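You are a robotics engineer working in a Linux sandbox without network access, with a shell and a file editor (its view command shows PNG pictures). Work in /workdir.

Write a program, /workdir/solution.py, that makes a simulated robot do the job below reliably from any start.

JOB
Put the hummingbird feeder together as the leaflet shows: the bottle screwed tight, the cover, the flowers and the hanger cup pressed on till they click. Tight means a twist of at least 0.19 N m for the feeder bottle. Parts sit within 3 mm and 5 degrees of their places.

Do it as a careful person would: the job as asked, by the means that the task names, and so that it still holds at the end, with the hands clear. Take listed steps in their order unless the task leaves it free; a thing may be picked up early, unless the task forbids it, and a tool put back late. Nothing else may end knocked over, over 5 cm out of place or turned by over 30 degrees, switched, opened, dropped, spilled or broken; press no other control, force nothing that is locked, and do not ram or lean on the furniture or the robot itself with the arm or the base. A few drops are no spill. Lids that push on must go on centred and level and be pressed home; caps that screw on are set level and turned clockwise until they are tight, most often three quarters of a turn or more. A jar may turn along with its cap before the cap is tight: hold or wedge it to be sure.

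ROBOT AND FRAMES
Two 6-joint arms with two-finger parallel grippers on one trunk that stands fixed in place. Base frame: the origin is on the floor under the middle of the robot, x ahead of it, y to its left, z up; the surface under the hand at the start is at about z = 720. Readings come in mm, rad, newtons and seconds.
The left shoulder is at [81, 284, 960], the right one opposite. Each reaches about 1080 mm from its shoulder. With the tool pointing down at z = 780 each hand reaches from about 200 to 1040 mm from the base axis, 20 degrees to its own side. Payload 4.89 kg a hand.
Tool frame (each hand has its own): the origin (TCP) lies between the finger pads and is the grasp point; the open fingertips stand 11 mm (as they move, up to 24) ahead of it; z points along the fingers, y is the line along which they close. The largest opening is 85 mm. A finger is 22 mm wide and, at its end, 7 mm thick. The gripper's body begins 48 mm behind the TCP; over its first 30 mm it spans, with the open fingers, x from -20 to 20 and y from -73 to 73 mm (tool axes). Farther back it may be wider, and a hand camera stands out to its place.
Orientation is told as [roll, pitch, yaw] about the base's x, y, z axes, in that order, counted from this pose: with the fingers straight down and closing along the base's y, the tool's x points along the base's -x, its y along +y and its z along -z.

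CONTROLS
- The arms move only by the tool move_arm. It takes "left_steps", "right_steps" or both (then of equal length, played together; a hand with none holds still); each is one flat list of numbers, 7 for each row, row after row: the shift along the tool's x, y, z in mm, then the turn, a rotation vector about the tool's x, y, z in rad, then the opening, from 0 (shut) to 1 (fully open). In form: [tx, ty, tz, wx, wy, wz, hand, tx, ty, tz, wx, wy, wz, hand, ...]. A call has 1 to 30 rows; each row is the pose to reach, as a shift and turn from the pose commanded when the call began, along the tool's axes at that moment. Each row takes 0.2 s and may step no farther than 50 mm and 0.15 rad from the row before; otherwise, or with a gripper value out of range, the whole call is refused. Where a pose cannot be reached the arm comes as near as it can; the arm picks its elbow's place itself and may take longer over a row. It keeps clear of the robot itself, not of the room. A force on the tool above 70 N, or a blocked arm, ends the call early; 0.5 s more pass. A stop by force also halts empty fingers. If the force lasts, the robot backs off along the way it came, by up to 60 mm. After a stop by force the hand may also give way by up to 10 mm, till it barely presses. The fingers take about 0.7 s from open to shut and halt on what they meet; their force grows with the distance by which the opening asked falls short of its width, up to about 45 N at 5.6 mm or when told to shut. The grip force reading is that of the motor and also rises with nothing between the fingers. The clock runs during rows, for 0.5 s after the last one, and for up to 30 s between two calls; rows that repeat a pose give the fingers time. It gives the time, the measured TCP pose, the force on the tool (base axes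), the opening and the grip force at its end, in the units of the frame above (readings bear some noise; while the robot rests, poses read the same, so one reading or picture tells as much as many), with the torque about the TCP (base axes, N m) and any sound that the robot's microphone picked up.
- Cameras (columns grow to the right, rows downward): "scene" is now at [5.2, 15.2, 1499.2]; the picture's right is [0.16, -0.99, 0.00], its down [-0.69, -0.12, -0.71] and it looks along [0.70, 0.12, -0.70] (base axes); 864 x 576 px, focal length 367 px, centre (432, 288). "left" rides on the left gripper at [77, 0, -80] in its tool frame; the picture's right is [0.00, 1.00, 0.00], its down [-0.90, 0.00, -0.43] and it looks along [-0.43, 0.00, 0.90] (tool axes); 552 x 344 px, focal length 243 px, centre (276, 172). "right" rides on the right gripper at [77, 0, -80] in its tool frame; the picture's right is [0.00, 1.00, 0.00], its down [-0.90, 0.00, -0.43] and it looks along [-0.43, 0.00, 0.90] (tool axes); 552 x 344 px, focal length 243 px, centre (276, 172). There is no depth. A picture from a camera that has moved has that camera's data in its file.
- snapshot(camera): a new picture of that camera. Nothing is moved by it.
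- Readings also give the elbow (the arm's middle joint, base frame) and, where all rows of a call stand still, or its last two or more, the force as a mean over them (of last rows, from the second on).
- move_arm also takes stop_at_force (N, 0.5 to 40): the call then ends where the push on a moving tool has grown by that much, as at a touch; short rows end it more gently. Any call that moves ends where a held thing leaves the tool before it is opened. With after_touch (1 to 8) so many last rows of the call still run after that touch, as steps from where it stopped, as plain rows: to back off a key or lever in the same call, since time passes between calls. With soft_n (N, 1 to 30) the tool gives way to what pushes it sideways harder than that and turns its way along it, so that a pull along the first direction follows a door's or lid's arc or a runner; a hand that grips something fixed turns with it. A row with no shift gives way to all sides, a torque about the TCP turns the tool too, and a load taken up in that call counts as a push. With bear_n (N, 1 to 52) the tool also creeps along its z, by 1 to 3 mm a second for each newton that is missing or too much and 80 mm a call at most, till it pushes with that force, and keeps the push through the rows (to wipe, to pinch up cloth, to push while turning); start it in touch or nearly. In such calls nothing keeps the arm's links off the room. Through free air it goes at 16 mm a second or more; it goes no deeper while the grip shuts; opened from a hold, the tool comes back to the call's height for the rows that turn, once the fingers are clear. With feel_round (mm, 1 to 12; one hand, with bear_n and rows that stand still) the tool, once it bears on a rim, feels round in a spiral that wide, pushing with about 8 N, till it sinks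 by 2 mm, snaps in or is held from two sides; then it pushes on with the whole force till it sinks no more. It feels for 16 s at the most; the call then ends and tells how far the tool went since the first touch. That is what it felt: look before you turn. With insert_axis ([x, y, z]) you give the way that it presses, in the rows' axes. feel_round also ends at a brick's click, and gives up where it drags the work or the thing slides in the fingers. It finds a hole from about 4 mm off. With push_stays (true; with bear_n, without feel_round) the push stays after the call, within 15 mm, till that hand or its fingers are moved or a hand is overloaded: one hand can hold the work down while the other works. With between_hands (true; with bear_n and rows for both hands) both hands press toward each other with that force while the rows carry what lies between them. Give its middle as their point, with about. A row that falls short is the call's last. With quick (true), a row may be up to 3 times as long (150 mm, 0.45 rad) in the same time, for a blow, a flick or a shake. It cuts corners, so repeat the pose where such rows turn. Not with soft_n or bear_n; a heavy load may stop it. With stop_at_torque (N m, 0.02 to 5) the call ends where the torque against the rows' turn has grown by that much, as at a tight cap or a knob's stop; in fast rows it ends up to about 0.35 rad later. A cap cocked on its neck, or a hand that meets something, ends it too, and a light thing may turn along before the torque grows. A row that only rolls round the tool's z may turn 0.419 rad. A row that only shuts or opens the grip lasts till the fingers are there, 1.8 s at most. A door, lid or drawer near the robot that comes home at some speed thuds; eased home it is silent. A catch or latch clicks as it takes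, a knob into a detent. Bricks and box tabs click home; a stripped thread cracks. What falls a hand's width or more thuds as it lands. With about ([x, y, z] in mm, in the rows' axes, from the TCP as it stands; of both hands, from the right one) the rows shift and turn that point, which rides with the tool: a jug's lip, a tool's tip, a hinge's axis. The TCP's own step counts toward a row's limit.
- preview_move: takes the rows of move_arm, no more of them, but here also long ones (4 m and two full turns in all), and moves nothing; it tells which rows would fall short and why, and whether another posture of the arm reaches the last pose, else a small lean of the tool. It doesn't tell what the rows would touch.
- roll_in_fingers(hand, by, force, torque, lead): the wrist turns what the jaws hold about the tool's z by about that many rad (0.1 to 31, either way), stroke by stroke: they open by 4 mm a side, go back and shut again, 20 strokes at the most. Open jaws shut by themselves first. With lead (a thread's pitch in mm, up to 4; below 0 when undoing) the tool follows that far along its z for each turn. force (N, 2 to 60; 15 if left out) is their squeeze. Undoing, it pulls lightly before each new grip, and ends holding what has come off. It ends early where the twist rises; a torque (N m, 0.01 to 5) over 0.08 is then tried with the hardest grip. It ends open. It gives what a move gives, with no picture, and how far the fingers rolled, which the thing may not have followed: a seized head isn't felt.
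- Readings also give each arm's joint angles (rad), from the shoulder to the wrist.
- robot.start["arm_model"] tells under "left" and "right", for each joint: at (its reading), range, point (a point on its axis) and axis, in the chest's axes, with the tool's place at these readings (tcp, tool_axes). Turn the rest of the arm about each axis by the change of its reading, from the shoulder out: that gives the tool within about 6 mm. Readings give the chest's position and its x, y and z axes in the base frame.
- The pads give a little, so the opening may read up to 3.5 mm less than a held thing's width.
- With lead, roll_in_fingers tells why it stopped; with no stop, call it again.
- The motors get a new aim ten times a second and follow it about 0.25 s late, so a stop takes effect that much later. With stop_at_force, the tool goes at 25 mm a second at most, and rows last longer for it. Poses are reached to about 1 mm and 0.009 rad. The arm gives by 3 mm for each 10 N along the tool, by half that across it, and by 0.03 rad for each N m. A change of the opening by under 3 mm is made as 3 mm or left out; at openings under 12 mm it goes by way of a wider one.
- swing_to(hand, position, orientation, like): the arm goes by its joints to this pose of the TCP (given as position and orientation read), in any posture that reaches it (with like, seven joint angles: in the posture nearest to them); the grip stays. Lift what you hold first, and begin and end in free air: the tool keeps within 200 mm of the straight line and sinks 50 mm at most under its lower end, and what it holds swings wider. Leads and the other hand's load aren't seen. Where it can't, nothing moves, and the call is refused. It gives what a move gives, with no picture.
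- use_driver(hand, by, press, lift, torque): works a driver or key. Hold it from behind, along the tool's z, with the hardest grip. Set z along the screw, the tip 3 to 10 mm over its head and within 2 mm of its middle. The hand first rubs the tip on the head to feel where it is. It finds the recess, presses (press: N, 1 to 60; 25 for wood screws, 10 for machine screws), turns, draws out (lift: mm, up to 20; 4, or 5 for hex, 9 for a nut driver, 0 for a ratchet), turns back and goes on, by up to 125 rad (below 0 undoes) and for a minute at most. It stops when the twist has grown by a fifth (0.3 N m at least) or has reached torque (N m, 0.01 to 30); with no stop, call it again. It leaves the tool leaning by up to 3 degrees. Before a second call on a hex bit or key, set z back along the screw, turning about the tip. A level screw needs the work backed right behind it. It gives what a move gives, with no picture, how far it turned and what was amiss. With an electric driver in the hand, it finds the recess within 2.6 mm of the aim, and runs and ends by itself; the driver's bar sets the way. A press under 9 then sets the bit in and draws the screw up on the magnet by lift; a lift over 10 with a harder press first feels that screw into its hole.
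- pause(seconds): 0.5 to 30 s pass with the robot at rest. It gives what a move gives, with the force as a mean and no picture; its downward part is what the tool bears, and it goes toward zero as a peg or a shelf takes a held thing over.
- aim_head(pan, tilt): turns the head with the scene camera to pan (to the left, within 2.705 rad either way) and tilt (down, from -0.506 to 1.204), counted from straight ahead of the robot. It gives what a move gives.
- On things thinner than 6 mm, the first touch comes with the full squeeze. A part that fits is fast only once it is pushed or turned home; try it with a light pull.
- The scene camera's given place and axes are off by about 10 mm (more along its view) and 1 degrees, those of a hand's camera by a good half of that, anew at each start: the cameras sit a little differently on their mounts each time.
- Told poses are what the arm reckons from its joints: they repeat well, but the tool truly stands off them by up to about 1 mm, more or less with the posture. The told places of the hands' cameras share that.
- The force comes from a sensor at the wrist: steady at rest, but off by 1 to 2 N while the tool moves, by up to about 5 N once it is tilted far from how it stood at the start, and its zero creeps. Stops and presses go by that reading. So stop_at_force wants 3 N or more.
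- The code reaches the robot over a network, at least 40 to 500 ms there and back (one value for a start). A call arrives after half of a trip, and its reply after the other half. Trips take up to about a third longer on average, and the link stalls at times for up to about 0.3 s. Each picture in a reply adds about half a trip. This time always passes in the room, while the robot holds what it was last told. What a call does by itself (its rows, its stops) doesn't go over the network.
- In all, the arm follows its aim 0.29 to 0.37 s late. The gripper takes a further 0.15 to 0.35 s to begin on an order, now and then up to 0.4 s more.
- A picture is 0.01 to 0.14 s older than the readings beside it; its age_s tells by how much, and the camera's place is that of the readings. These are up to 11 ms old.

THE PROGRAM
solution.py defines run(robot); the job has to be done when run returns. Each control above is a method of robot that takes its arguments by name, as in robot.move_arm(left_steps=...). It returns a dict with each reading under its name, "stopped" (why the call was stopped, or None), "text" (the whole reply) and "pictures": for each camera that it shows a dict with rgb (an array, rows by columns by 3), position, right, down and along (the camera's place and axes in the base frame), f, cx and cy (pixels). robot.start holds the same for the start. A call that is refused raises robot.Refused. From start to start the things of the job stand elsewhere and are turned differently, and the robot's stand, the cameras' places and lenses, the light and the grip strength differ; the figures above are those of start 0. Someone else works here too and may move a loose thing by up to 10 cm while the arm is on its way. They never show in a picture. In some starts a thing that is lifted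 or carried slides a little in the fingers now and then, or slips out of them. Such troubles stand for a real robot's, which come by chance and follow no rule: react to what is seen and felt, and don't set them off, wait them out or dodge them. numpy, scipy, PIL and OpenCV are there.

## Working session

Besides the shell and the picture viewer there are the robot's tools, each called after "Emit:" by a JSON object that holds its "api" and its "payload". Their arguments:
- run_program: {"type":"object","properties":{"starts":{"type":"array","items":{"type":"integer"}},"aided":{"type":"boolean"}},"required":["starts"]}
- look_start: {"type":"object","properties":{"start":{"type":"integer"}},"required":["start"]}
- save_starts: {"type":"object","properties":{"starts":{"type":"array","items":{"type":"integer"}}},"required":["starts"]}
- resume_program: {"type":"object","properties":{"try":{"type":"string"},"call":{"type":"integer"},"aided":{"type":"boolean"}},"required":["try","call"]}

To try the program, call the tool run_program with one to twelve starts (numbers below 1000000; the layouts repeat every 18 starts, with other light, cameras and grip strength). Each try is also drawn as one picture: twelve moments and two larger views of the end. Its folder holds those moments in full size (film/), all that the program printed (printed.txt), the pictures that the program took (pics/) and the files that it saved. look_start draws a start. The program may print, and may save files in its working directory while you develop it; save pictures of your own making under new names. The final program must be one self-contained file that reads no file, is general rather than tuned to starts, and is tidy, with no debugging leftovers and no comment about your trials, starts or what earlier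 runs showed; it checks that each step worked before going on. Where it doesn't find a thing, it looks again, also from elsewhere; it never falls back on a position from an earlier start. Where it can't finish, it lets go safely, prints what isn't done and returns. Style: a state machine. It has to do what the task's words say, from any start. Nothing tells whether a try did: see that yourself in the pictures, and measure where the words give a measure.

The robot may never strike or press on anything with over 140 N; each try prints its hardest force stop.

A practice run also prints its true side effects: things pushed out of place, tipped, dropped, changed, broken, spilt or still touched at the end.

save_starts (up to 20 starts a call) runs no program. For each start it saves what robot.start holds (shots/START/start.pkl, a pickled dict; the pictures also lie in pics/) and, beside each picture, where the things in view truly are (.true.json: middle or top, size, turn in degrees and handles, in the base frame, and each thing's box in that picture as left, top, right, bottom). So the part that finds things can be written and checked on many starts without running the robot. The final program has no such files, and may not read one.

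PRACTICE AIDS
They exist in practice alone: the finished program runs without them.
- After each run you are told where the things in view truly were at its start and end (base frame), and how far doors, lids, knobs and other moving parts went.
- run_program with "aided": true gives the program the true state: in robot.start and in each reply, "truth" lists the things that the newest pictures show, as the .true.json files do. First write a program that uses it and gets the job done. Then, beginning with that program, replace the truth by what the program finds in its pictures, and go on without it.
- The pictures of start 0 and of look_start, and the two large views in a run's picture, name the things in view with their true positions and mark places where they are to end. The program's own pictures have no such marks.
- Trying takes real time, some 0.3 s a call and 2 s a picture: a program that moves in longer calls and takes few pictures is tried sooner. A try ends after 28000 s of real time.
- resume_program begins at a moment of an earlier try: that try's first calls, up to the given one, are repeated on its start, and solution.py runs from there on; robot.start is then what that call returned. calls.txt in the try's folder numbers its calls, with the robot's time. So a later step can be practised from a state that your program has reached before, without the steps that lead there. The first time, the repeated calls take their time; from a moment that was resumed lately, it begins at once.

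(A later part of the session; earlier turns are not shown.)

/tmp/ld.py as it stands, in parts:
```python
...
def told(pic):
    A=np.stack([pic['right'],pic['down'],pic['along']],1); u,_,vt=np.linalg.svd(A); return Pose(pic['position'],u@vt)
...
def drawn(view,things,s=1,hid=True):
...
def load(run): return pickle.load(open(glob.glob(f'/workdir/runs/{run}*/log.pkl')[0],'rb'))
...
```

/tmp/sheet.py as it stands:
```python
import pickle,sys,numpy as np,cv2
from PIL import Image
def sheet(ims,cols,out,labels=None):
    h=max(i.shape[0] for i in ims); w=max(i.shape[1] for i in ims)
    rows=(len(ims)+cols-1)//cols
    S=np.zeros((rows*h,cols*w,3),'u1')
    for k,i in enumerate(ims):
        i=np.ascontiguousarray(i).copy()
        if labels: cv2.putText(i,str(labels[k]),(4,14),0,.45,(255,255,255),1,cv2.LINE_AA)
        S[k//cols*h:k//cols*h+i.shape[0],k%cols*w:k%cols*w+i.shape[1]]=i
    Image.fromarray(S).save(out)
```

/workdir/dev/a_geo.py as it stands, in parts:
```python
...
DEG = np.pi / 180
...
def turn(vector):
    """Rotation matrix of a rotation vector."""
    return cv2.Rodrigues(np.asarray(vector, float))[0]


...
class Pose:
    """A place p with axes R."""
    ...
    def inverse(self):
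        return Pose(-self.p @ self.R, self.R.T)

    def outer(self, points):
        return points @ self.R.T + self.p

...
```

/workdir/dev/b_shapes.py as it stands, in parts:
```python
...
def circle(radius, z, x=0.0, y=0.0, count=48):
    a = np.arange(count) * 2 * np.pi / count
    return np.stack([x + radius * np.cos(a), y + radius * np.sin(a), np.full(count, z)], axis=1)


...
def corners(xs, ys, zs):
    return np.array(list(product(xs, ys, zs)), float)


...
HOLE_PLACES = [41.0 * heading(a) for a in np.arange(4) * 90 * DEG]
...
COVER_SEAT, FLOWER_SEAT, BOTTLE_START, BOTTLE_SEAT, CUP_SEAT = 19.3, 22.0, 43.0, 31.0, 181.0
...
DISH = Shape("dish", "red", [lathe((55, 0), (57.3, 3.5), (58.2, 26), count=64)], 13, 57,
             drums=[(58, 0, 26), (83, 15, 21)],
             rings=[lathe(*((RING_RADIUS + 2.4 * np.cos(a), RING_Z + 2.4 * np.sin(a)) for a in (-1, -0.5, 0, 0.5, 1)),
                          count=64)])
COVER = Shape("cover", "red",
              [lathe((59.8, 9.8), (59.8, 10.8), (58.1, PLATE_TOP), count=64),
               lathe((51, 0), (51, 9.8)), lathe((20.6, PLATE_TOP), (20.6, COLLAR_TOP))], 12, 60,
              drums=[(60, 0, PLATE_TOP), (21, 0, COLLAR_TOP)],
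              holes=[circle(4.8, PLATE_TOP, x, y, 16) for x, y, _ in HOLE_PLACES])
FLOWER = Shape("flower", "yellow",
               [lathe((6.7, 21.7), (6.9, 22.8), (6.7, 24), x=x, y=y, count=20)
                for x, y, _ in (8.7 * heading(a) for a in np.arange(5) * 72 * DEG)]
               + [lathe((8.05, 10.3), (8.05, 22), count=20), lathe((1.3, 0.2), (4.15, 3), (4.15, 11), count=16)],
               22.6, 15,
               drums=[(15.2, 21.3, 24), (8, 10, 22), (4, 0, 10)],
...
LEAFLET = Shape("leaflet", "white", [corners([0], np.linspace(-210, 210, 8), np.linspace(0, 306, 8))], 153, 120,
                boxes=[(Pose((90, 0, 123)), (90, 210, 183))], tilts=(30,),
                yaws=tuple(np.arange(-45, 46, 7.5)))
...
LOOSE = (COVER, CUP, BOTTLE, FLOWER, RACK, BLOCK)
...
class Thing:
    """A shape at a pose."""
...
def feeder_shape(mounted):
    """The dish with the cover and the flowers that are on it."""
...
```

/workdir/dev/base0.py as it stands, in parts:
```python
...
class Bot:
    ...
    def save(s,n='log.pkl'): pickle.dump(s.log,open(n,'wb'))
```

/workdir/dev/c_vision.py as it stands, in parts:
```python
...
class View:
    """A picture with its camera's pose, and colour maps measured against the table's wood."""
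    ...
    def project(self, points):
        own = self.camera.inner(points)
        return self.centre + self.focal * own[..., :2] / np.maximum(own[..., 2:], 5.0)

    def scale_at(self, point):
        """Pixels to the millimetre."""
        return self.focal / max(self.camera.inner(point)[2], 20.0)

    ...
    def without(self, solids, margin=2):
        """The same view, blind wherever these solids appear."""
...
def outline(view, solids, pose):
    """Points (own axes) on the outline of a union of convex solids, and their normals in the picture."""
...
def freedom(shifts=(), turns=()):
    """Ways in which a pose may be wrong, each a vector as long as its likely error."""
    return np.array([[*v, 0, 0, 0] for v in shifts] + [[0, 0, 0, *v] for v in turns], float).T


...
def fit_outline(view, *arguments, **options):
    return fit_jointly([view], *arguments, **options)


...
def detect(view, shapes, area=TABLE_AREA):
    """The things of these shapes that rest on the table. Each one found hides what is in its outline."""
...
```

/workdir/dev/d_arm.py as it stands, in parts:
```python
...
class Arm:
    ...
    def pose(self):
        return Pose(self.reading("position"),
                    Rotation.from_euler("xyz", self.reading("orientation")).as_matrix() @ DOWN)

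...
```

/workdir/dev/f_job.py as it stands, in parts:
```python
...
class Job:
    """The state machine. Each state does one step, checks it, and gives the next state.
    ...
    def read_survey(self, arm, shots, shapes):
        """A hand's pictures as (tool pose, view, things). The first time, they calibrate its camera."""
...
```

Emit:
{"api": "run_program", "payload": {"starts": [5003,5004,5005,5006,5007,5008,5009,5010,5011,5012,5013,5014], "aided": false}}

```text
start 5003: the program ran to its end; ended at 2356 s after 877 calls; force stops 0; side effects: none; picture: runs/061_start5003/film.png
truly, at the start (base frame, mm): feeder dish middle [880.0, 195.0, 733.0], turned 92.0 degrees; feeder cover middle [751.0, 414.0, 736.0], turned -47.0 degrees; feeder flower middle [582.0, 51.0, 732.0], turned -157.0 degrees; feeder flower middle [730.0, 158.0, 732.0], turned 157.0 degrees; feeder flower middle [724.0, 30.0, 732.0], turned 168.0 degrees; feeder flower middle [815.0, 71.0, 732.0], turned -27.0 degrees; feeder bottle middle [991.0, 15.0, 748.0], turned 5.0 degrees; hanger cup middle [766.0, 575.0, 744.0], turned -49.0 degrees; flower block middle [775.0, -65.0, 729.0], turned -90.0 degrees; bottle block middle [910.0, -20.0, 732.0], turned -90.0 degrees
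truly, at the end (base frame, mm): feeder dish middle [791.0, 73.0, 743.0], turned 76.0 degrees; feeder cover middle [751.0, 414.0, 736.0], turned -47.0 degrees; feeder flower middle [582.0, 51.0, 732.0], turned -157.0 degrees; feeder flower middle [680.0, 195.0, 729.0], turned -56.0 degrees; feeder flower middle [724.0, 30.0, 732.0], turned 168.0 degrees; feeder flower middle [857.0, -68.0, 729.0], turned 71.0 degrees; feeder bottle middle [991.0, 15.0, 748.0], turned 5.0 degrees; hanger cup middle [766.0, 575.0, 744.0], turned -49.0 degrees
lay_down: the dish has slipped out of the fingers
not done: the cover is not on; 4 flowers are not in; the bottle is not screwed tight; the hanger cup is not on

start 5004: the program ran to its end; ended at 720 s after 275 calls; force stops 0; side effects: none; picture: runs/061_start5004/film.png
truly, at the start (base frame, mm): feeder dish middle [889.0, 127.0, 733.0], turned -84.0 degrees; feeder cover middle [624.0, 499.0, 736.0], turned 126.0 degrees; feeder flower middle [762.0, 29.0, 732.0], turned 82.0 degrees; feeder flower middle [931.0, -176.0, 732.0], turned 179.0 degrees; feeder flower middle [880.0, -151.0, 732.0], turned -11.0 degrees; feeder flower middle [672.0, -232.0, 732.0], turned 130.0 degrees; feeder bottle middle [685.0, 131.0, 748.0], turned -125.0 degrees; hanger cup middle [800.0, 313.0, 744.0], turned -146.0 degrees; flower block middle [725.0, -115.0, 729.0], turned -90.0 degrees; bottle block middle [860.0, -70.0, 732.0], turned -90.0 degrees
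truly, at the end (base frame, mm): feeder dish middle [584.0, 16.0, 733.0], turned -101.0 degrees; feeder cover middle [584.0, 16.0, 756.0], turned 109.0 degrees; feeder flower middle [547.0, 34.0, 754.0], turned 73.0 degrees; feeder flower middle [566.0, -21.0, 754.0], turned -124.0 degrees; feeder flower middle [602.0, 52.0, 754.0], turned 20.0 degrees; feeder flower middle [621.0, -2.0, 754.0], turned 120.0 degrees; feeder bottle middle [584.0, 16.0, 831.0], turned 79.0 degrees; hanger cup middle [584.0, 16.0, 931.0], turned 90.0 degrees
the cover is pressed home
the flower is pressed home
the flower is pressed home
the flower is pressed home
the flower is pressed home
the bottle is in the collar
the bottle took 3.0 turns and 0.35 N m; it stands -1.4 mm off its seat
the cup is pressed home
the feeder is put together

start 5005: the program ran to its end; ended at 630 s after 270 calls; force stops 0; side effects: none; picture: runs/061_start5005/film.png
truly, at the start (base frame, mm): feeder dish middle [723.0, 312.0, 733.0], turned -47.0 degrees; feeder cover middle [956.0, 282.0, 736.0], turned 78.0 degrees; feeder flower middle [657.0, 18.0, 732.0], turned 119.0 degrees; feeder flower middle [852.0, -332.0, 732.0], turned 161.0 degrees; feeder flower middle [703.0, -181.0, 732.0], turned 139.0 degrees; feeder flower middle [926.0, -310.0, 732.0], turned -144.0 degrees; feeder bottle middle [957.0, 37.0, 748.0], turned -23.0 degrees; hanger cup middle [891.0, 513.0, 744.0], turned 153.0 degrees; flower block middle [825.0, -165.0, 729.0], turned -90.0 degrees
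truly, at the end (base frame, mm): feeder dish middle [661.0, 159.0, 733.0], turned -61.0 degrees; feeder cover middle [661.0, 159.0, 756.0], turned 59.0 degrees; feeder flower middle [701.0, 168.0, 754.0], turned 146.0 degrees; feeder flower middle [671.0, 119.0, 754.0], turned -137.0 degrees; feeder flower middle [622.0, 149.0, 754.0], turned 146.0 degrees; feeder flower middle [651.0, 198.0, 754.0], turned -66.0 degrees; feeder bottle middle [661.0, 159.0, 831.0], turned -98.0 degrees; hanger cup middle [661.0, 159.0, 931.0], turned 83.0 degrees
the cover is pressed home
the flower is pressed home
the flower is pressed home
the flower is pressed home
the flower is pressed home
the bottle is in the collar
the bottle took 3.0 turns and 0.35 N m; it stands -1.4 mm off its seat
the cup is pressed home
the feeder is put together

start 5006: the program ran to its end; ended at 1170 s after 443 calls; force stops 0; side effects: none; picture: runs/061_start5006/film.png
truly, at the start (base frame, mm): feeder dish middle [791.0, 122.0, 733.0], turned -118.0 degrees; feeder cover middle [582.0, 233.0, 736.0], turned 150.0 degrees; feeder flower middle [627.0, 13.0, 732.0], turned -56.0 degrees; feeder flower middle [912.0, -231.0, 732.0], turned -18.0 degrees; feeder flower middle [763.0, -251.0, 732.0], turned -86.0 degrees; feeder flower middle [613.0, -239.0, 732.0], turned -41.0 degrees; feeder bottle middle [833.0, -338.0, 748.0], turned 65.0 degrees; hanger cup middle [796.0, 435.0, 744.0], turned -42.0 degrees; flower block middle [675.0, -165.0, 729.0], turned -90.0 degrees; leaflet middle [1039.0, 242.0, 853.0], turned -93.0 degrees; bottle block middle [810.0, -120.0, 732.0], turned -90.0 degrees
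truly, at the end (base frame, mm): feeder dish middle [740.0, 94.0, 733.0], turned -138.0 degrees; feeder cover middle [740.0, 94.0, 756.0], turned 161.0 degrees; feeder flower middle [758.0, 57.0, 754.0], turned -68.0 degrees; feeder flower middle [777.0, 112.0, 754.0], turned -7.0 degrees; feeder flower middle [722.0, 130.0, 754.0], turned -109.0 degrees; feeder flower middle [703.0, 75.0, 754.0], turned -37.0 degrees; feeder bottle middle [740.0, 94.0, 831.0], turned 88.0 degrees; hanger cup middle [740.0, 94.0, 931.0], turned 174.0 degrees
lift: the dish has slipped out of the fingers
the cover is pressed home
the flower is pressed home
the flower is pressed home
the flower is pressed home
the flower is pressed home
the bottle is in the collar
the bottle took 3.0 turns and 0.35 N m; it stands -0.5 mm off its seat
mount: the cup has slipped out of the fingers
mount: the cup has slipped out of the fingers
the cup is pressed home
the feeder is put together

start 5007: the program ran to its end; ended at 706 s after 306 calls; force stops 0; side effects: none; picture: runs/061_start5007/film.png
truly, at the start (base frame, mm): feeder dish middle [822.0, 171.0, 733.0], turned 30.0 degrees; feeder cover middle [627.0, 278.0, 736.0], turned 4.0 degrees; feeder flower middle [905.0, -144.0, 732.0], turned 136.0 degrees; feeder flower middle [896.0, 0.0, 732.0], turned -67.0 degrees; feeder flower middle [677.0, 16.0, 732.0], turned 159.0 degrees; feeder flower middle [841.0, -229.0, 732.0], turned 47.0 degrees; feeder bottle middle [744.0, -81.0, 748.0], turned 1.0 degrees; hanger cup middle [647.0, 158.0, 744.0], turned 165.0 degrees; flower block middle [675.0, -115.0, 729.0], turned -90.0 degrees; leaflet middle [1056.0, 266.0, 853.0], turned -91.0 degrees
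truly, at the end (base frame, mm): feeder dish middle [537.0, 60.0, 733.0], turned 36.0 degrees; feeder cover middle [537.0, 60.0, 756.0], turned 5.0 degrees; feeder flower middle [564.0, 91.0, 754.0], turned 162.0 degrees; feeder flower middle [569.0, 34.0, 754.0], turned -114.0 degrees; feeder flower middle [506.0, 86.0, 754.0], turned 175.0 degrees; feeder flower middle [511.0, 28.0, 754.0], turned 75.0 degrees; feeder bottle middle [537.0, 60.0, 831.0], turned 85.0 degrees; hanger cup middle [537.0, 60.0, 931.0], turned 90.0 degrees
the cover is pressed home
the flower is pressed home
the flower is pressed home
the flower is pressed home
the flower is pressed home
the bottle is in the collar
the bottle took 3.0 turns and 0.34 N m; it stands -0.1 mm off its seat
the cup is pressed home
the feeder is put together

start 5008: the program ran to its end; ended at 971 s after 362 calls; force stops 0; side effects: none; picture: runs/061_start5008/film.png
truly, at the start (base frame, mm): feeder dish middle [775.0, 21.0, 733.0], turned -109.0 degrees; feeder cover middle [911.0, 243.0, 736.0], turned 166.0 degrees; feeder flower middle [1030.0, -130.0, 732.0], turned -121.0 degrees; feeder flower middle [650.0, -157.0, 732.0], turned -179.0 degrees; feeder flower middle [934.0, -173.0, 732.0], turned -112.0 degrees; feeder flower middle [665.0, -294.0, 732.0], turned 77.0 degrees; feeder bottle middle [918.0, -307.0, 748.0], turned 142.0 degrees; hanger cup middle [678.0, 334.0, 744.0], turned -18.0 degrees; flower block middle [725.0, -215.0, 729.0], turned -90.0 degrees
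truly, at the end (base frame, mm): feeder dish middle [661.0, 54.0, 733.0], turned -84.0 degrees; feeder cover middle [661.0, 54.0, 756.0], turned 156.0 degrees; feeder flower middle [646.0, 92.0, 754.0], turned -168.0 degrees; feeder flower middle [623.0, 39.0, 754.0], turned -169.0 degrees; feeder flower middle [676.0, 16.0, 754.0], turned -156.0 degrees; feeder flower middle [699.0, 69.0, 754.0], turned 74.0 degrees; feeder bottle middle [661.0, 54.0, 831.0], turned -102.0 degrees; hanger cup middle [661.0, 54.0, 931.0], turned 90.0 degrees
the cover is pressed home
the flower is pressed home
the flower is pressed home
the flower is pressed home
lift: the flower has slipped out of the fingers
the flower is pressed home
the bottle is in the collar
the bottle took 3.0 turns and 0.39 N m; it stands -0.1 mm off its seat
the cup is pressed home
the feeder is put together

start 5009: the program ran to its end; ended at 635 s after 270 calls; force stops 0; side effects: none; picture: runs/061_start5009/film.png
truly, at the start (base frame, mm): feeder dish middle [803.0, 206.0, 733.0], turned -91.0 degrees; feeder cover middle [669.0, 433.0, 736.0], turned -47.0 degrees; feeder flower middle [624.0, 202.0, 732.0], turned 90.0 degrees; feeder flower middle [984.0, 120.0, 732.0], turned -40.0 degrees; feeder flower middle [638.0, 73.0, 732.0], turned 48.0 degrees; feeder flower middle [670.0, 135.0, 732.0], turned -133.0 degrees; feeder bottle middle [847.0, -151.0, 748.0], turned -164.0 degrees; hanger cup middle [854.0, 394.0, 744.0], turned 95.0 degrees; flower block middle [725.0, -15.0, 729.0], turned -90.0 degrees; bottle block middle [860.0, 30.0, 732.0], turned -90.0 degrees
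truly, at the end (base frame, mm): feeder dish middle [577.0, -65.0, 733.0], turned -104.0 degrees; feeder cover middle [577.0, -65.0, 756.0], turned -73.0 degrees; feeder flower middle [613.0, -84.0, 754.0], turned 87.0 degrees; feeder flower middle [558.0, -101.0, 754.0], turned -136.0 degrees; feeder flower middle [597.0, -29.0, 754.0], turned -15.0 degrees; feeder flower middle [541.0, -46.0, 754.0], turned -130.0 degrees; feeder bottle middle [577.0, -65.0, 831.0], turned -98.0 degrees; hanger cup middle [577.0, -65.0, 931.0], turned 90.0 degrees
the cover is pressed home
the flower is pressed home
the flower is pressed home
the flower is pressed home
the flower is pressed home
the bottle is in the collar
the bottle took 3.0 turns and 0.34 N m; it stands +1.1 mm off its seat
the cup is pressed home
the feeder is put together

start 5010: the program ran to its end; ended at 687 s after 284 calls; force stops 0; side effects: none; picture: runs/061_start5010/film.png
truly, at the start (base frame, mm): feeder dish middle [615.0, 234.0, 733.0], turned 123.0 degrees; feeder cover middle [840.0, 360.0, 736.0], turned 81.0 degrees; feeder flower middle [890.0, 86.0, 732.0], turned -163.0 degrees; feeder flower middle [795.0, -217.0, 732.0], turned 119.0 degrees; feeder flower middle [882.0, 143.0, 732.0], turned 129.0 degrees; feeder flower middle [650.0, -118.0, 732.0], turned -126.0 degrees; feeder bottle middle [943.0, -50.0, 748.0], turned 53.0 degrees; hanger cup middle [797.0, 185.0, 744.0], turned 109.0 degrees; flower block middle [676.0, -154.0, 729.0], turned -107.0 degrees; bottle block middle [810.0, -70.0, 732.0], turned -90.0 degrees
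truly, at the end (base frame, mm): feeder dish middle [662.0, 80.0, 733.0], turned 102.0 degrees; feeder cover middle [662.0, 80.0, 756.0], turned 72.0 degrees; feeder flower middle [698.0, 99.0, 754.0], turned -136.0 degrees; feeder flower middle [625.0, 62.0, 754.0], turned 122.0 degrees; feeder flower middle [680.0, 44.0, 754.0], turned 137.0 degrees; feeder flower middle [643.0, 117.0, 754.0], turned -156.0 degrees; feeder bottle middle [662.0, 80.0, 831.0], turned 86.0 degrees; hanger cup middle [662.0, 80.0, 931.0], turned 90.0 degrees
the cover is pressed home
the flower is pressed home
the flower is pressed home
the flower is pressed home
the flower is pressed home
the bottle is in the collar
the bottle took 3.0 turns and 0.35 N m; it stands +0.1 mm off its seat
the cup is pressed home
the feeder is put together

start 5011: the program ran to its end; ended at 1398 s after 618 calls; force stops 0; side effects: none; picture: runs/061_start5011/film.png
truly, at the start (base frame, mm): feeder dish middle [715.0, 197.0, 733.0], turned 88.0 degrees; feeder cover middle [737.0, 383.0, 736.0], turned 30.0 degrees; feeder flower middle [864.0, 276.0, 732.0], turned 54.0 degrees; feeder flower middle [786.0, 57.0, 732.0], turned 145.0 degrees; feeder flower middle [672.0, -41.0, 729.0], turned -28.0 degrees; feeder flower middle [796.0, -141.0, 732.0], turned -63.0 degrees; feeder bottle middle [958.0, 153.0, 748.0], turned -63.0 degrees; hanger cup middle [701.0, 607.0, 744.0], turned -135.0 degrees; flower block middle [716.0, -45.0, 729.0], turned -93.0 degrees
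truly, at the end (base frame, mm): feeder dish middle [715.0, 197.0, 733.0], turned 88.0 degrees; feeder cover middle [715.0, 197.0, 756.0], turned 28.0 degrees; feeder flower middle [703.0, 158.0, 754.0], turned 93.0 degrees; feeder flower middle [754.0, 185.0, 754.0], turned 150.0 degrees; feeder flower middle [497.0, -54.0, 729.0], turned -12.0 degrees; feeder flower middle [676.0, 209.0, 754.0], turned -113.0 degrees; feeder bottle middle [958.0, 153.0, 748.0], turned -63.0 degrees; hanger cup middle [701.0, 607.0, 744.0], turned -135.0 degrees
the cover is pressed home
the flower is pressed home
the flower is pressed home
the flower is pressed home
pick: the flower is not between the fingers
pick: the flower is not between the fingers
mount: the flower could not be lined up
mount: the flower could not be lined up
mount: the flower could not be lined up
mount: the flower could not be lined up
mount: the flower could not be lined up
mount: the flower has slipped out of the fingers
not done: 1 flowers are not in; the bottle is not screwed tight; the hanger cup is not on

start 5012: the program ran to its end; ended at 667 s after 273 calls; force stops 0; side effects: none; picture: runs/061_start5012/film.png
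truly, at the start (base frame, mm): feeder dish middle [678.0, 305.0, 733.0], turned 107.0 degrees; feeder cover middle [909.0, 396.0, 736.0], turned 71.0 degrees; feeder flower middle [883.0, 41.0, 732.0], turned 91.0 degrees; feeder flower middle [739.0, -87.0, 732.0], turned 47.0 degrees; feeder flower middle [1022.0, 233.0, 732.0], turned 122.0 degrees; feeder flower middle [886.0, -93.0, 732.0], turned 55.0 degrees; feeder bottle middle [737.0, 34.0, 748.0], turned 11.0 degrees; hanger cup middle [855.0, 533.0, 744.0], turned -114.0 degrees; flower block middle [825.0, -15.0, 729.0], turned -90.0 degrees
truly, at the end (base frame, mm): feeder dish middle [643.0, 216.0, 733.0], turned 98.0 degrees; feeder cover middle [643.0, 216.0, 756.0], turned 68.0 degrees; feeder flower middle [659.0, 178.0, 754.0], turned 59.0 degrees; feeder flower middle [606.0, 200.0, 754.0], turned 28.0 degrees; feeder flower middle [627.0, 254.0, 754.0], turned -78.0 degrees; feeder flower middle [681.0, 232.0, 754.0], turned 60.0 degrees; feeder bottle middle [643.0, 216.0, 831.0], turned -103.0 degrees; hanger cup middle [643.0, 216.0, 931.0], turned 86.0 degrees
the cover is pressed home
the flower is pressed home
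the flower is pressed home
the flower is pressed home
the flower is pressed home
the bottle is in the collar
the bottle took 3.0 turns and 0.42 N m; it stands -0.7 mm off its seat
the cup is pressed home
the feeder is put together

start 5013: the program ran to its end; ended at 737 s after 301 calls; force stops 0; side effects: none; picture: runs/061_start5013/film.png
truly, at the start (base frame, mm): feeder dish middle [845.0, 159.0, 733.0], turned -80.0 degrees; feeder cover middle [851.0, 348.0, 736.0], turned -92.0 degrees; feeder flower middle [659.0, 111.0, 732.0], turned -91.0 degrees; feeder flower middle [630.0, 60.0, 732.0], turned 135.0 degrees; feeder flower middle [864.0, -193.0, 732.0], turned 96.0 degrees; feeder flower middle [599.0, -71.0, 732.0], turned 35.0 degrees; feeder bottle middle [801.0, -92.0, 748.0], turned 17.0 degrees; hanger cup middle [702.0, 512.0, 744.0], turned 172.0 degrees; flower block middle [725.0, -65.0, 729.0], turned -90.0 degrees; bottle block middle [860.0, -20.0, 732.0], turned -90.0 degrees
truly, at the end (base frame, mm): feeder dish middle [662.0, 252.0, 733.0], turned -63.0 degrees; feeder cover middle [662.0, 252.0, 756.0], turned -93.0 degrees; feeder flower middle [634.0, 282.0, 754.0], turned -98.0 degrees; feeder flower middle [692.0, 279.0, 754.0], turned 162.0 degrees; feeder flower middle [690.0, 221.0, 754.0], turned 88.0 degrees; feeder flower middle [632.0, 224.0, 754.0], turned 46.0 degrees; feeder bottle middle [662.0, 252.0, 831.0], turned -94.0 degrees; hanger cup middle [662.0, 252.0, 931.0], turned 90.0 degrees
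the cover is pressed home
the flower is pressed home
the flower is pressed home
the flower is pressed home
the flower is pressed home
the bottle is in the collar
the bottle took 3.0 turns and 0.34 N m; it stands +0.2 mm off its seat
the cup is pressed home
the feeder is put together

start 5014: the program ran to its end; ended at 783 s after 307 calls; force stops 0; side effects: none; picture: runs/061_start5014/film.png
truly, at the start (base frame, mm): feeder dish middle [807.0, 234.0, 733.0], turned -168.0 degrees; feeder cover middle [627.0, 523.0, 736.0], turned -162.0 degrees; feeder flower middle [805.0, 21.0, 732.0], turned 83.0 degrees; feeder flower middle [650.0, -203.0, 732.0], turned -35.0 degrees; feeder flower middle [889.0, -174.0, 732.0], turned 147.0 degrees; feeder flower middle [650.0, -19.0, 732.0], turned 138.0 degrees; feeder bottle middle [736.0, -269.0, 749.0], turned -158.0 degrees; hanger cup middle [624.0, 274.0, 744.0], turned -100.0 degrees; flower block middle [725.0, -115.0, 729.0], turned -90.0 degrees; bottle block middle [860.0, -70.0, 732.0], turned -90.0 degrees
truly, at the end (base frame, mm): feeder dish middle [680.0, 119.0, 733.0], turned 159.0 degrees; feeder cover middle [680.0, 119.0, 756.0], turned -171.0 degrees; feeder flower middle [647.0, 143.0, 754.0], turned 89.0 degrees; feeder flower middle [656.0, 86.0, 754.0], turned -10.0 degrees; feeder flower middle [705.0, 152.0, 754.0], turned 179.0 degrees; feeder flower middle [713.0, 94.0, 754.0], turned 88.0 degrees; feeder bottle middle [680.0, 119.0, 831.0], turned -49.0 degrees; hanger cup middle [680.0, 119.0, 931.0], turned 74.0 degrees
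lay_down: the dish has slipped out of the fingers
the cover is pressed home
the flower is pressed home
the flower is pressed home
the flower is pressed home
the flower is pressed home
the bottle is in the collar
the bottle took 3.0 turns and 0.34 N m; it stands +0.2 mm off its seat
the cup is pressed home
the feeder is put together
```

```bash
cd /workdir; md5sum solution.py versions/v11/solution.py; ls runs/061_start5003/pics | grep png | head -60 | tr '\n' ' '; echo; ls runs/061_start5011/pics | grep png | tr '\n' ' '
```

```text
7b52061ff58226d54319903cfd8f5b5a  solution.py
7b52061ff58226d54319903cfd8f5b5a  versions/v11/solution.py
000_left.png 000_right.png 000_scene.png 005_scene.png 009_left.png 011_left.png 014_left.png 018_left.png 021_left.png 027_right.png 030_right.png 032_right.png 036_right.png 039_right.png 044_left.png 049_left.png 061_scene.png 064_left.png 067_left.png 070_left.png 074_left.png 076_left.png 082_right.png 084_right.png 086_right.png 090_right.png 092_right.png 096_left.png 099_left.png 101_left.png 104_left.png 106_left.png 108_left.png 111_left.png 113_left.png 115_left.png 118_left.png 120_left.png 122_left.png 125_left.png 127_left.png 129_left.png 131_left.png 134_left.png 136_left.png 138_left.png 140_left.png 143_left.png 145_left.png 147_left.png 149_left.png 152_left.png 154_left.png 156_left.png 158_left.png 161_left.png 163_left.png 165_left.png 167_left.png 170_left.png 
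000_left.png 000_right.png 000_scene.png 005_scene.png 009_left.png 011_left.png 014_left.png 018_left.png 021_left.png 026_right.png 029_right.png 031_right.png 035_right.png 038_right.png 043_left.png 048_left.png 052_left.png 053_left.png 056_left.png 058_left.png 062_left.png 072_right.png 076_right.png 081_right.png 082_right.png 085_right.png 087_right.png 098_left.png 103_left.png 107_left.png 108_left.png 110_left.png 113_left.png 123_left.png 128_left.png 132_left.png 133_left.png 135_left.png 138_left.png 148_left.png 152_left.png 160_scene.png 163_left.png 165_left.png 167_left.png 171_left.png 173_left.png 178_right.png 180_right.png 182_right.png 186_right.png 188_right.png 192_right.png 194_right.png 197_right.png 199_right.png 203_left.png 207_left.png 215_scene.png 218_left.png 220_left.png 222_left.png 226_left.png 228_left.png 232_right.png 234_right.png 237_right.png 240_right.png 242_right.png 246_right.png 248_right.png 251_right.png 253_right.png 257_left.png 261_left.png 265_left.png 273_left.png 277_left.png 281_left.png 282_left.png 284_left.png 286_left.png 287_left.png 289_left.png 291_left.png 292_left.png 294_left.png 297_left.png 299_left.png 301_left.png 303_left.png 305_left.png 314_scene.png 317_left.png 319_left.png 321_left.png 324_left.png 326_left.png 331_right.png 333_right.png 335_right.png 338_right.png 340_right.png 344_left.png 348_left.png 352_left.png 353_left.png 355_left.png 357_left.png 359_left.png 361_left.png 364_left.png 366_left.png 367_left.png 369_left.png 371_left.png 373_left.png 375_left.png 377_left.png 379_left.png 380_left.png 382_left.png 384_left.png 387_left.png 389_left.png 391_left.png 393_left.png 401_scene.png 404_left.png 406_left.png 408_left.png 411_left.png 413_left.png 417_right.png 420_right.png 422_right.png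 425_right.png 427_right.png 430_left.png 434_left.png 438_left.png 439_left.png 442_left.png 444_left.png 445_left.png 447_left.png 449_left.png 450_left.png 452_left.png 454_left.png 462_scene.png 465_left.png 467_left.png 469_left.png 472_left.png 474_left.png 478_right.png 480_right.png 482_right.png 486_right.png 488_right.png 492_left.png 496_left.png 500_left.png 501_left.png 503_left.png 505_left.png 506_left.png 508_left.png 510_left.png 511_left.png 513_left.png 516_left.png 518_left.png 520_left.png 522_left.png 524_left.png 532_scene.png 535_left.png 537_left.png 539_left.png 542_left.png 544_left.png 548_right.png 550_right.png 552_right.png 556_right.png 558_right.png 561_left.png 565_left.png 569_left.png 570_left.png 572_left.png 574_left.png 575_left.png 577_left.png 579_left.png 581_left.png 583_left.png 586_left.png 588_left.png 589_left.png 591_left.png 593_left.png 595_left.png 597_left.png 599_left.png 601_left.png 609_scene.png 612_left.png 614_left.png 616_left.png 619_left.png 621_left.png 625_right.png 627_right.png 629_right.png 632_right.png 634_right.png 638_left.png 642_left.png 646_left.png 647_left.png 649_left.png 651_left.png 653_left.png 655_left.png 657_left.png 659_left.png 660_left.png 662_left.png 664_left.png 666_left.png 
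```

View /workdir/runs/061_start5003/film.png

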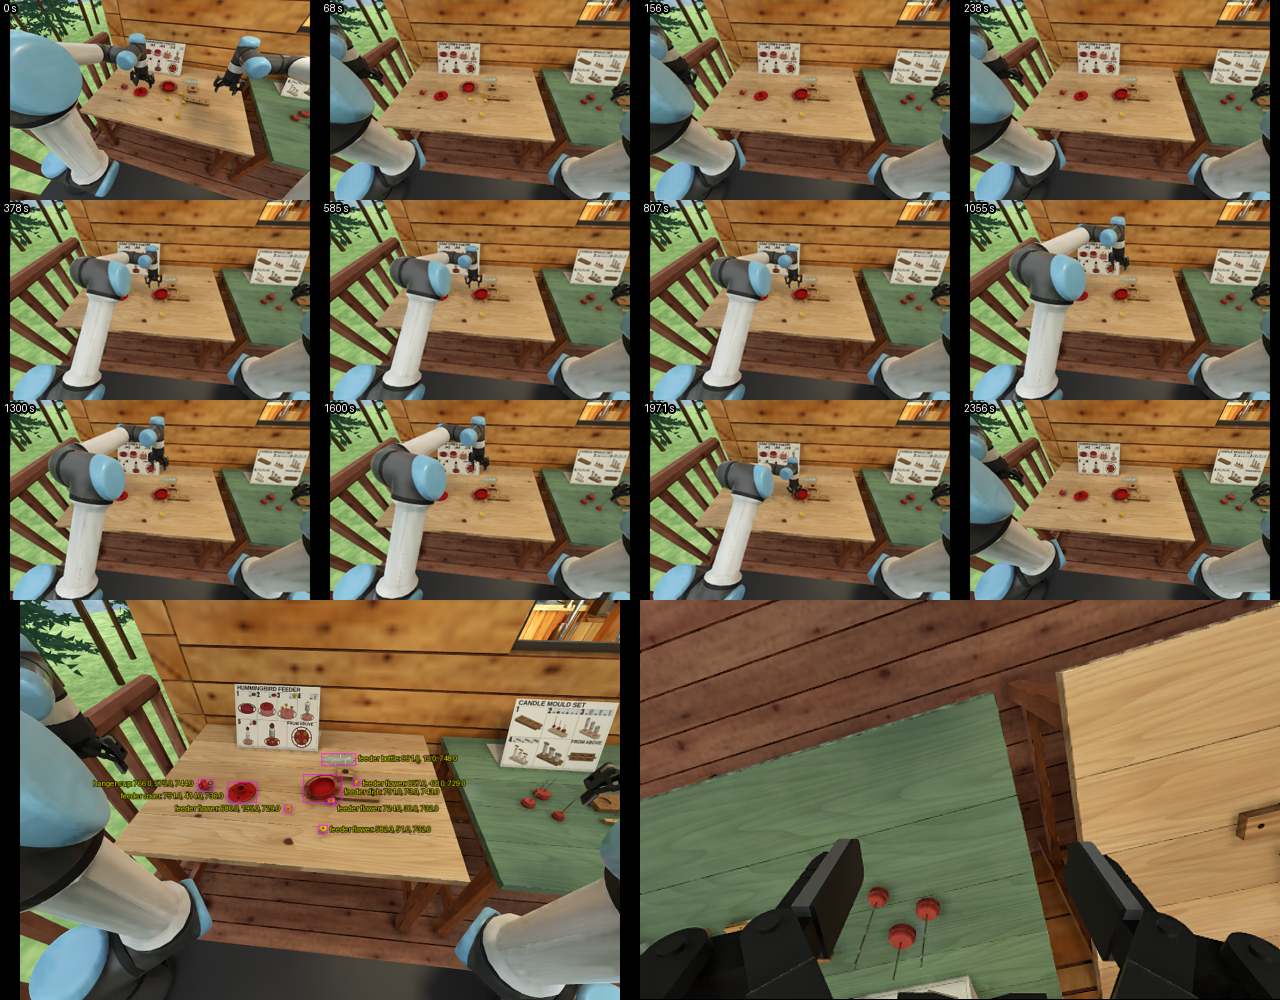

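View /workdir/runs/061_start5011/film.png

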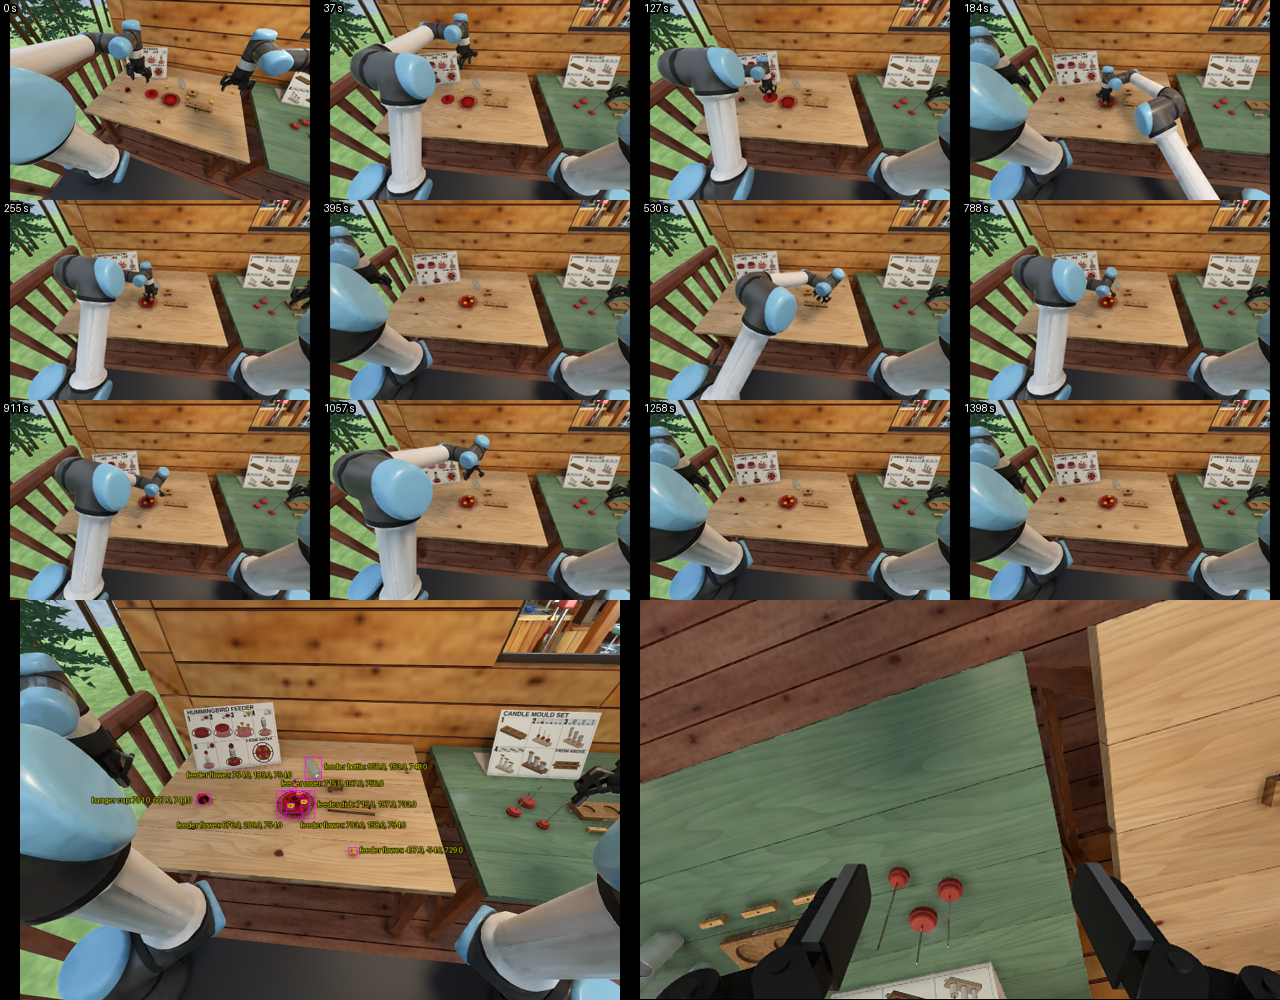

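```bash
cd /workdir; cat > /tmp/pp.py <<'EOF'
import sys,glob
from PIL import Image,ImageDraw
run=sys.argv[1]; ns=eval(sys.argv[2]); cols=int(sys.argv[3]) if len(sys.argv)>3 else 3
ims=[Image.open(glob.glob(f'/workdir/runs/{run}/pics/{n:03d}_*.png')[0]).convert('RGB').resize((552,344)) for n in ns]
o=Image.new('RGB',(552*cols,344*((len(ims)+cols-1)//cols)))
for k,(i,n) in enumerate(zip(ims,ns)):
    ImageDraw.Draw(i).text((4,4),str(n),fill=(0,255,255)); o.paste(i,(552*(k%cols),344*(k//cols)))
o.save('/tmp/o.png')
EOF
python3 /tmp/pp.py 061_start5011 "[148,152,203,207,277,282,284,286,287]"
```

```text
(no output)
```

View /tmp/o.png

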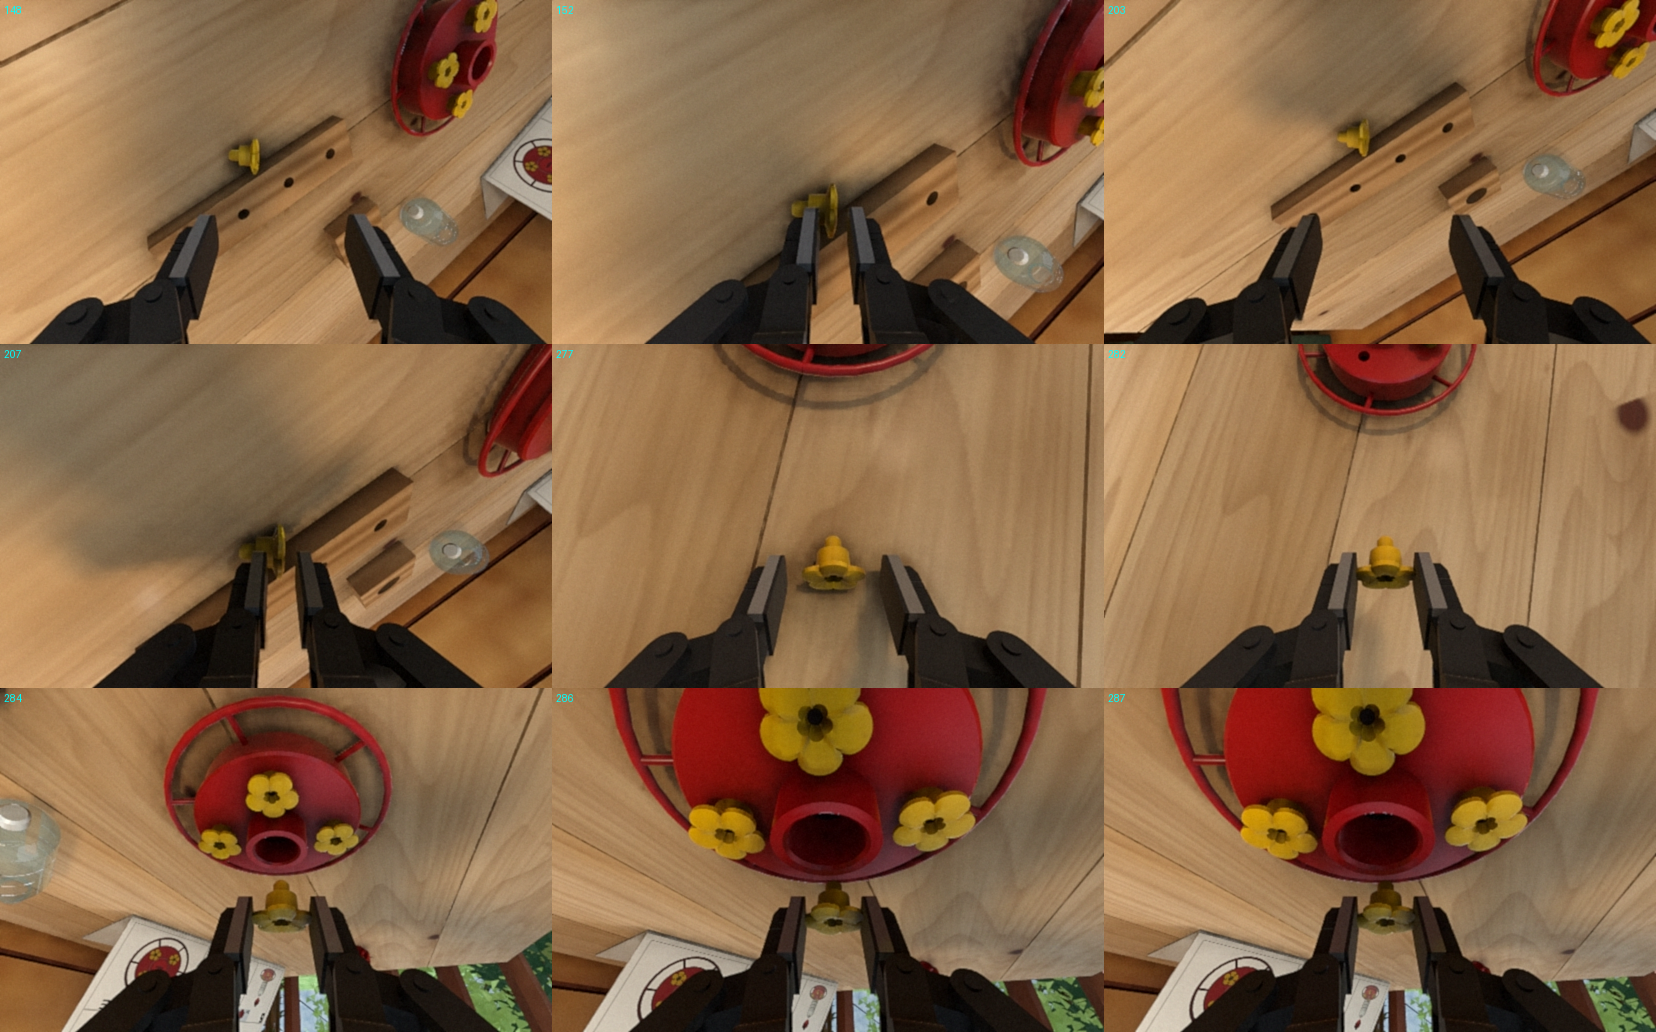

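Emit:
{"api": "save_starts", "payload": {"starts": [5003,5011]}}

```text
shots/5003: start.pkl, pics/000_scene.true.json, pics/000_right.true.json, pics/000_left.true.json
shots/5011: start.pkl, pics/000_scene.true.json, pics/000_right.true.json, pics/000_left.true.json
```

```bash
cd /workdir; cat > /tmp/off.py <<'EOF'
exec(open('/tmp/ld.py').read())
import json,os
from PIL import Image
class Rb:
    Refused=KeyError
def offline(run):
    """A Job with calibrated arms, from the pictures of an unaided try."""
    n=run.split('start')[1]; rb=Rb(); rb.start=pickle.load(open(f'/workdir/shots/{n}/start.pkl','rb')); job=Job(rb)
    F=sorted(glob.glob(f'/workdir/runs/{run}/pics/*.png')); job.told={a.name:a.mount for a in job.arms}
    def pic(k):
        f=[f for f in F if int(os.path.basename(f).split('_')[0])==k][0]
        j=json.load(open(f[:-4]+'.json')); p={a:(np.array(v) if isinstance(v,list) else v) for a,v in j.items()}; p['rgb']=np.array(Image.open(f).convert('RGB'))
        return f.split('_')[-1][:-4],p
    def shot(k,gap=85.):
        h,p=pic(k); return p,told(p)@job.told[h].inverse(),gap
    nums=[(int(os.path.basename(f).split('_')[0]),f.split('_')[-1][:-4]) for f in F]
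    sc=pic([k for k,h in nums if h=='scene' and k][0])[1]
    job.things=[t for t in detect(View(sc,told(sc)),[LEAFLET])]
    for a in job.arms:
        job.read_survey(a,[shot(k) for k in [k for k,h in nums if h==a.name and k][:5]],[DISH]+list(LOOSE))
    def view(k,gap=85.):
        a=job.arms[pic(k)[0]=='right']; s=shot(k,gap); return a.view(*s),s[1]
    job.viewof,job.shot,job.nums=view,shot,nums
    return job
EOF
echo ok
```

```text
ok
```

```bash
cd /workdir; cat > /tmp/o1.py <<'EOF'
exec(open('/tmp/off.py').read())
job=offline('061_start5011')
P=np.array([715,197,720.]); job.feeder=Thing(DISH,Pose(P,turn((28+45)*DEG*Z)))
job.mounted=[Thing(COVER,Pose(COVER_SEAT*Z))]+[Thing(FLOWER,Pose(HOLE_PLACES[k]+FLOWER_SEAT*Z)) for k in (1,2,3)]
ims=[]
for k in (284,286,287,289,291,297,299):
    v,tool=job.viewof(k,29); v=v.without([tool.outer(corners((-18,22),(-16,16),(5,45)))],3)
    sh=feeder_shape(job.mounted)
    for slack in (8,3):
        reaches=(int(np.clip(slack*v.scale_at(job.feeder.middle),4,12)),4,2)
        f=fit_outline(v,sh,job.feeder.pose,freedom([slack*X,slack*Y]),reaches)
        print(k,slack,f.pose.p.round(1),f'sup{f.support:.2f} seen{f.seen:.2f}',tool.p.round(0))
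    if k in (284,286):
        im=drawn(v,[Thing(sh,f.pose)],2); o,n=outline(v,DISH.rings,f.pose)
        for p in (v.project(f.pose.outer(o))+.5)*2-.5: cv2.circle(im,tuple(np.round(p).astype(int).clip(-999,9999)),1,(0,255,0),-1)
        ims.append(im[:500])
        if k==286: ims.append(cv2.resize(np.dstack([np.clip(v.maps['red']*190,0,255)]*3).astype('u1'),None,fx=2,fy=2)[:500])
cv2.imwrite('/tmp/o.png',np.vstack(ims)[...,::-1])
EOF
python3 /tmp/o1.py
```

```text
284 8 [715.1 197.5 720. ] sup0.52 seen0.86 [702. 172. 844.]
284 3 [715.1 197.5 720. ] sup0.52 seen0.86 [702. 172. 844.]
286 8 [715.8 198.  720. ] sup0.23 seen0.47 [724. 228. 799.]
286 3 [715.8 198.  720. ] sup0.23 seen0.47 [724. 228. 799.]
287 8 [715.8 198.  720. ] sup0.23 seen0.47 [724. 228. 799.]
287 3 [715.8 198.  720. ] sup0.24 seen0.47 [724. 228. 799.]
289 8 [715.1 197.4 720. ] sup0.53 seen0.85 [702. 172. 844.]
289 3 [715.1 197.4 720. ] sup0.53 seen0.85 [702. 172. 844.]
291 8 [716. 198. 720.] sup0.21 seen0.48 [724. 227. 801.]
291 3 [716. 198. 720.] sup0.21 seen0.48 [724. 227. 801.]
297 8 [713.5 198.4 720. ] sup0.65 seen1.00 [ 680.  115. 1015.]
297 3 [713.5 198.4 720. ] sup0.65 seen1.00 [ 680.  115. 1015.]
299 8 [715.4 197.9 720. ] sup0.32 seen0.50 [722. 228. 814.]
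299 3 [715.4 197.9 720. ] sup0.31 seen0.50 [722. 228. 814.]
```

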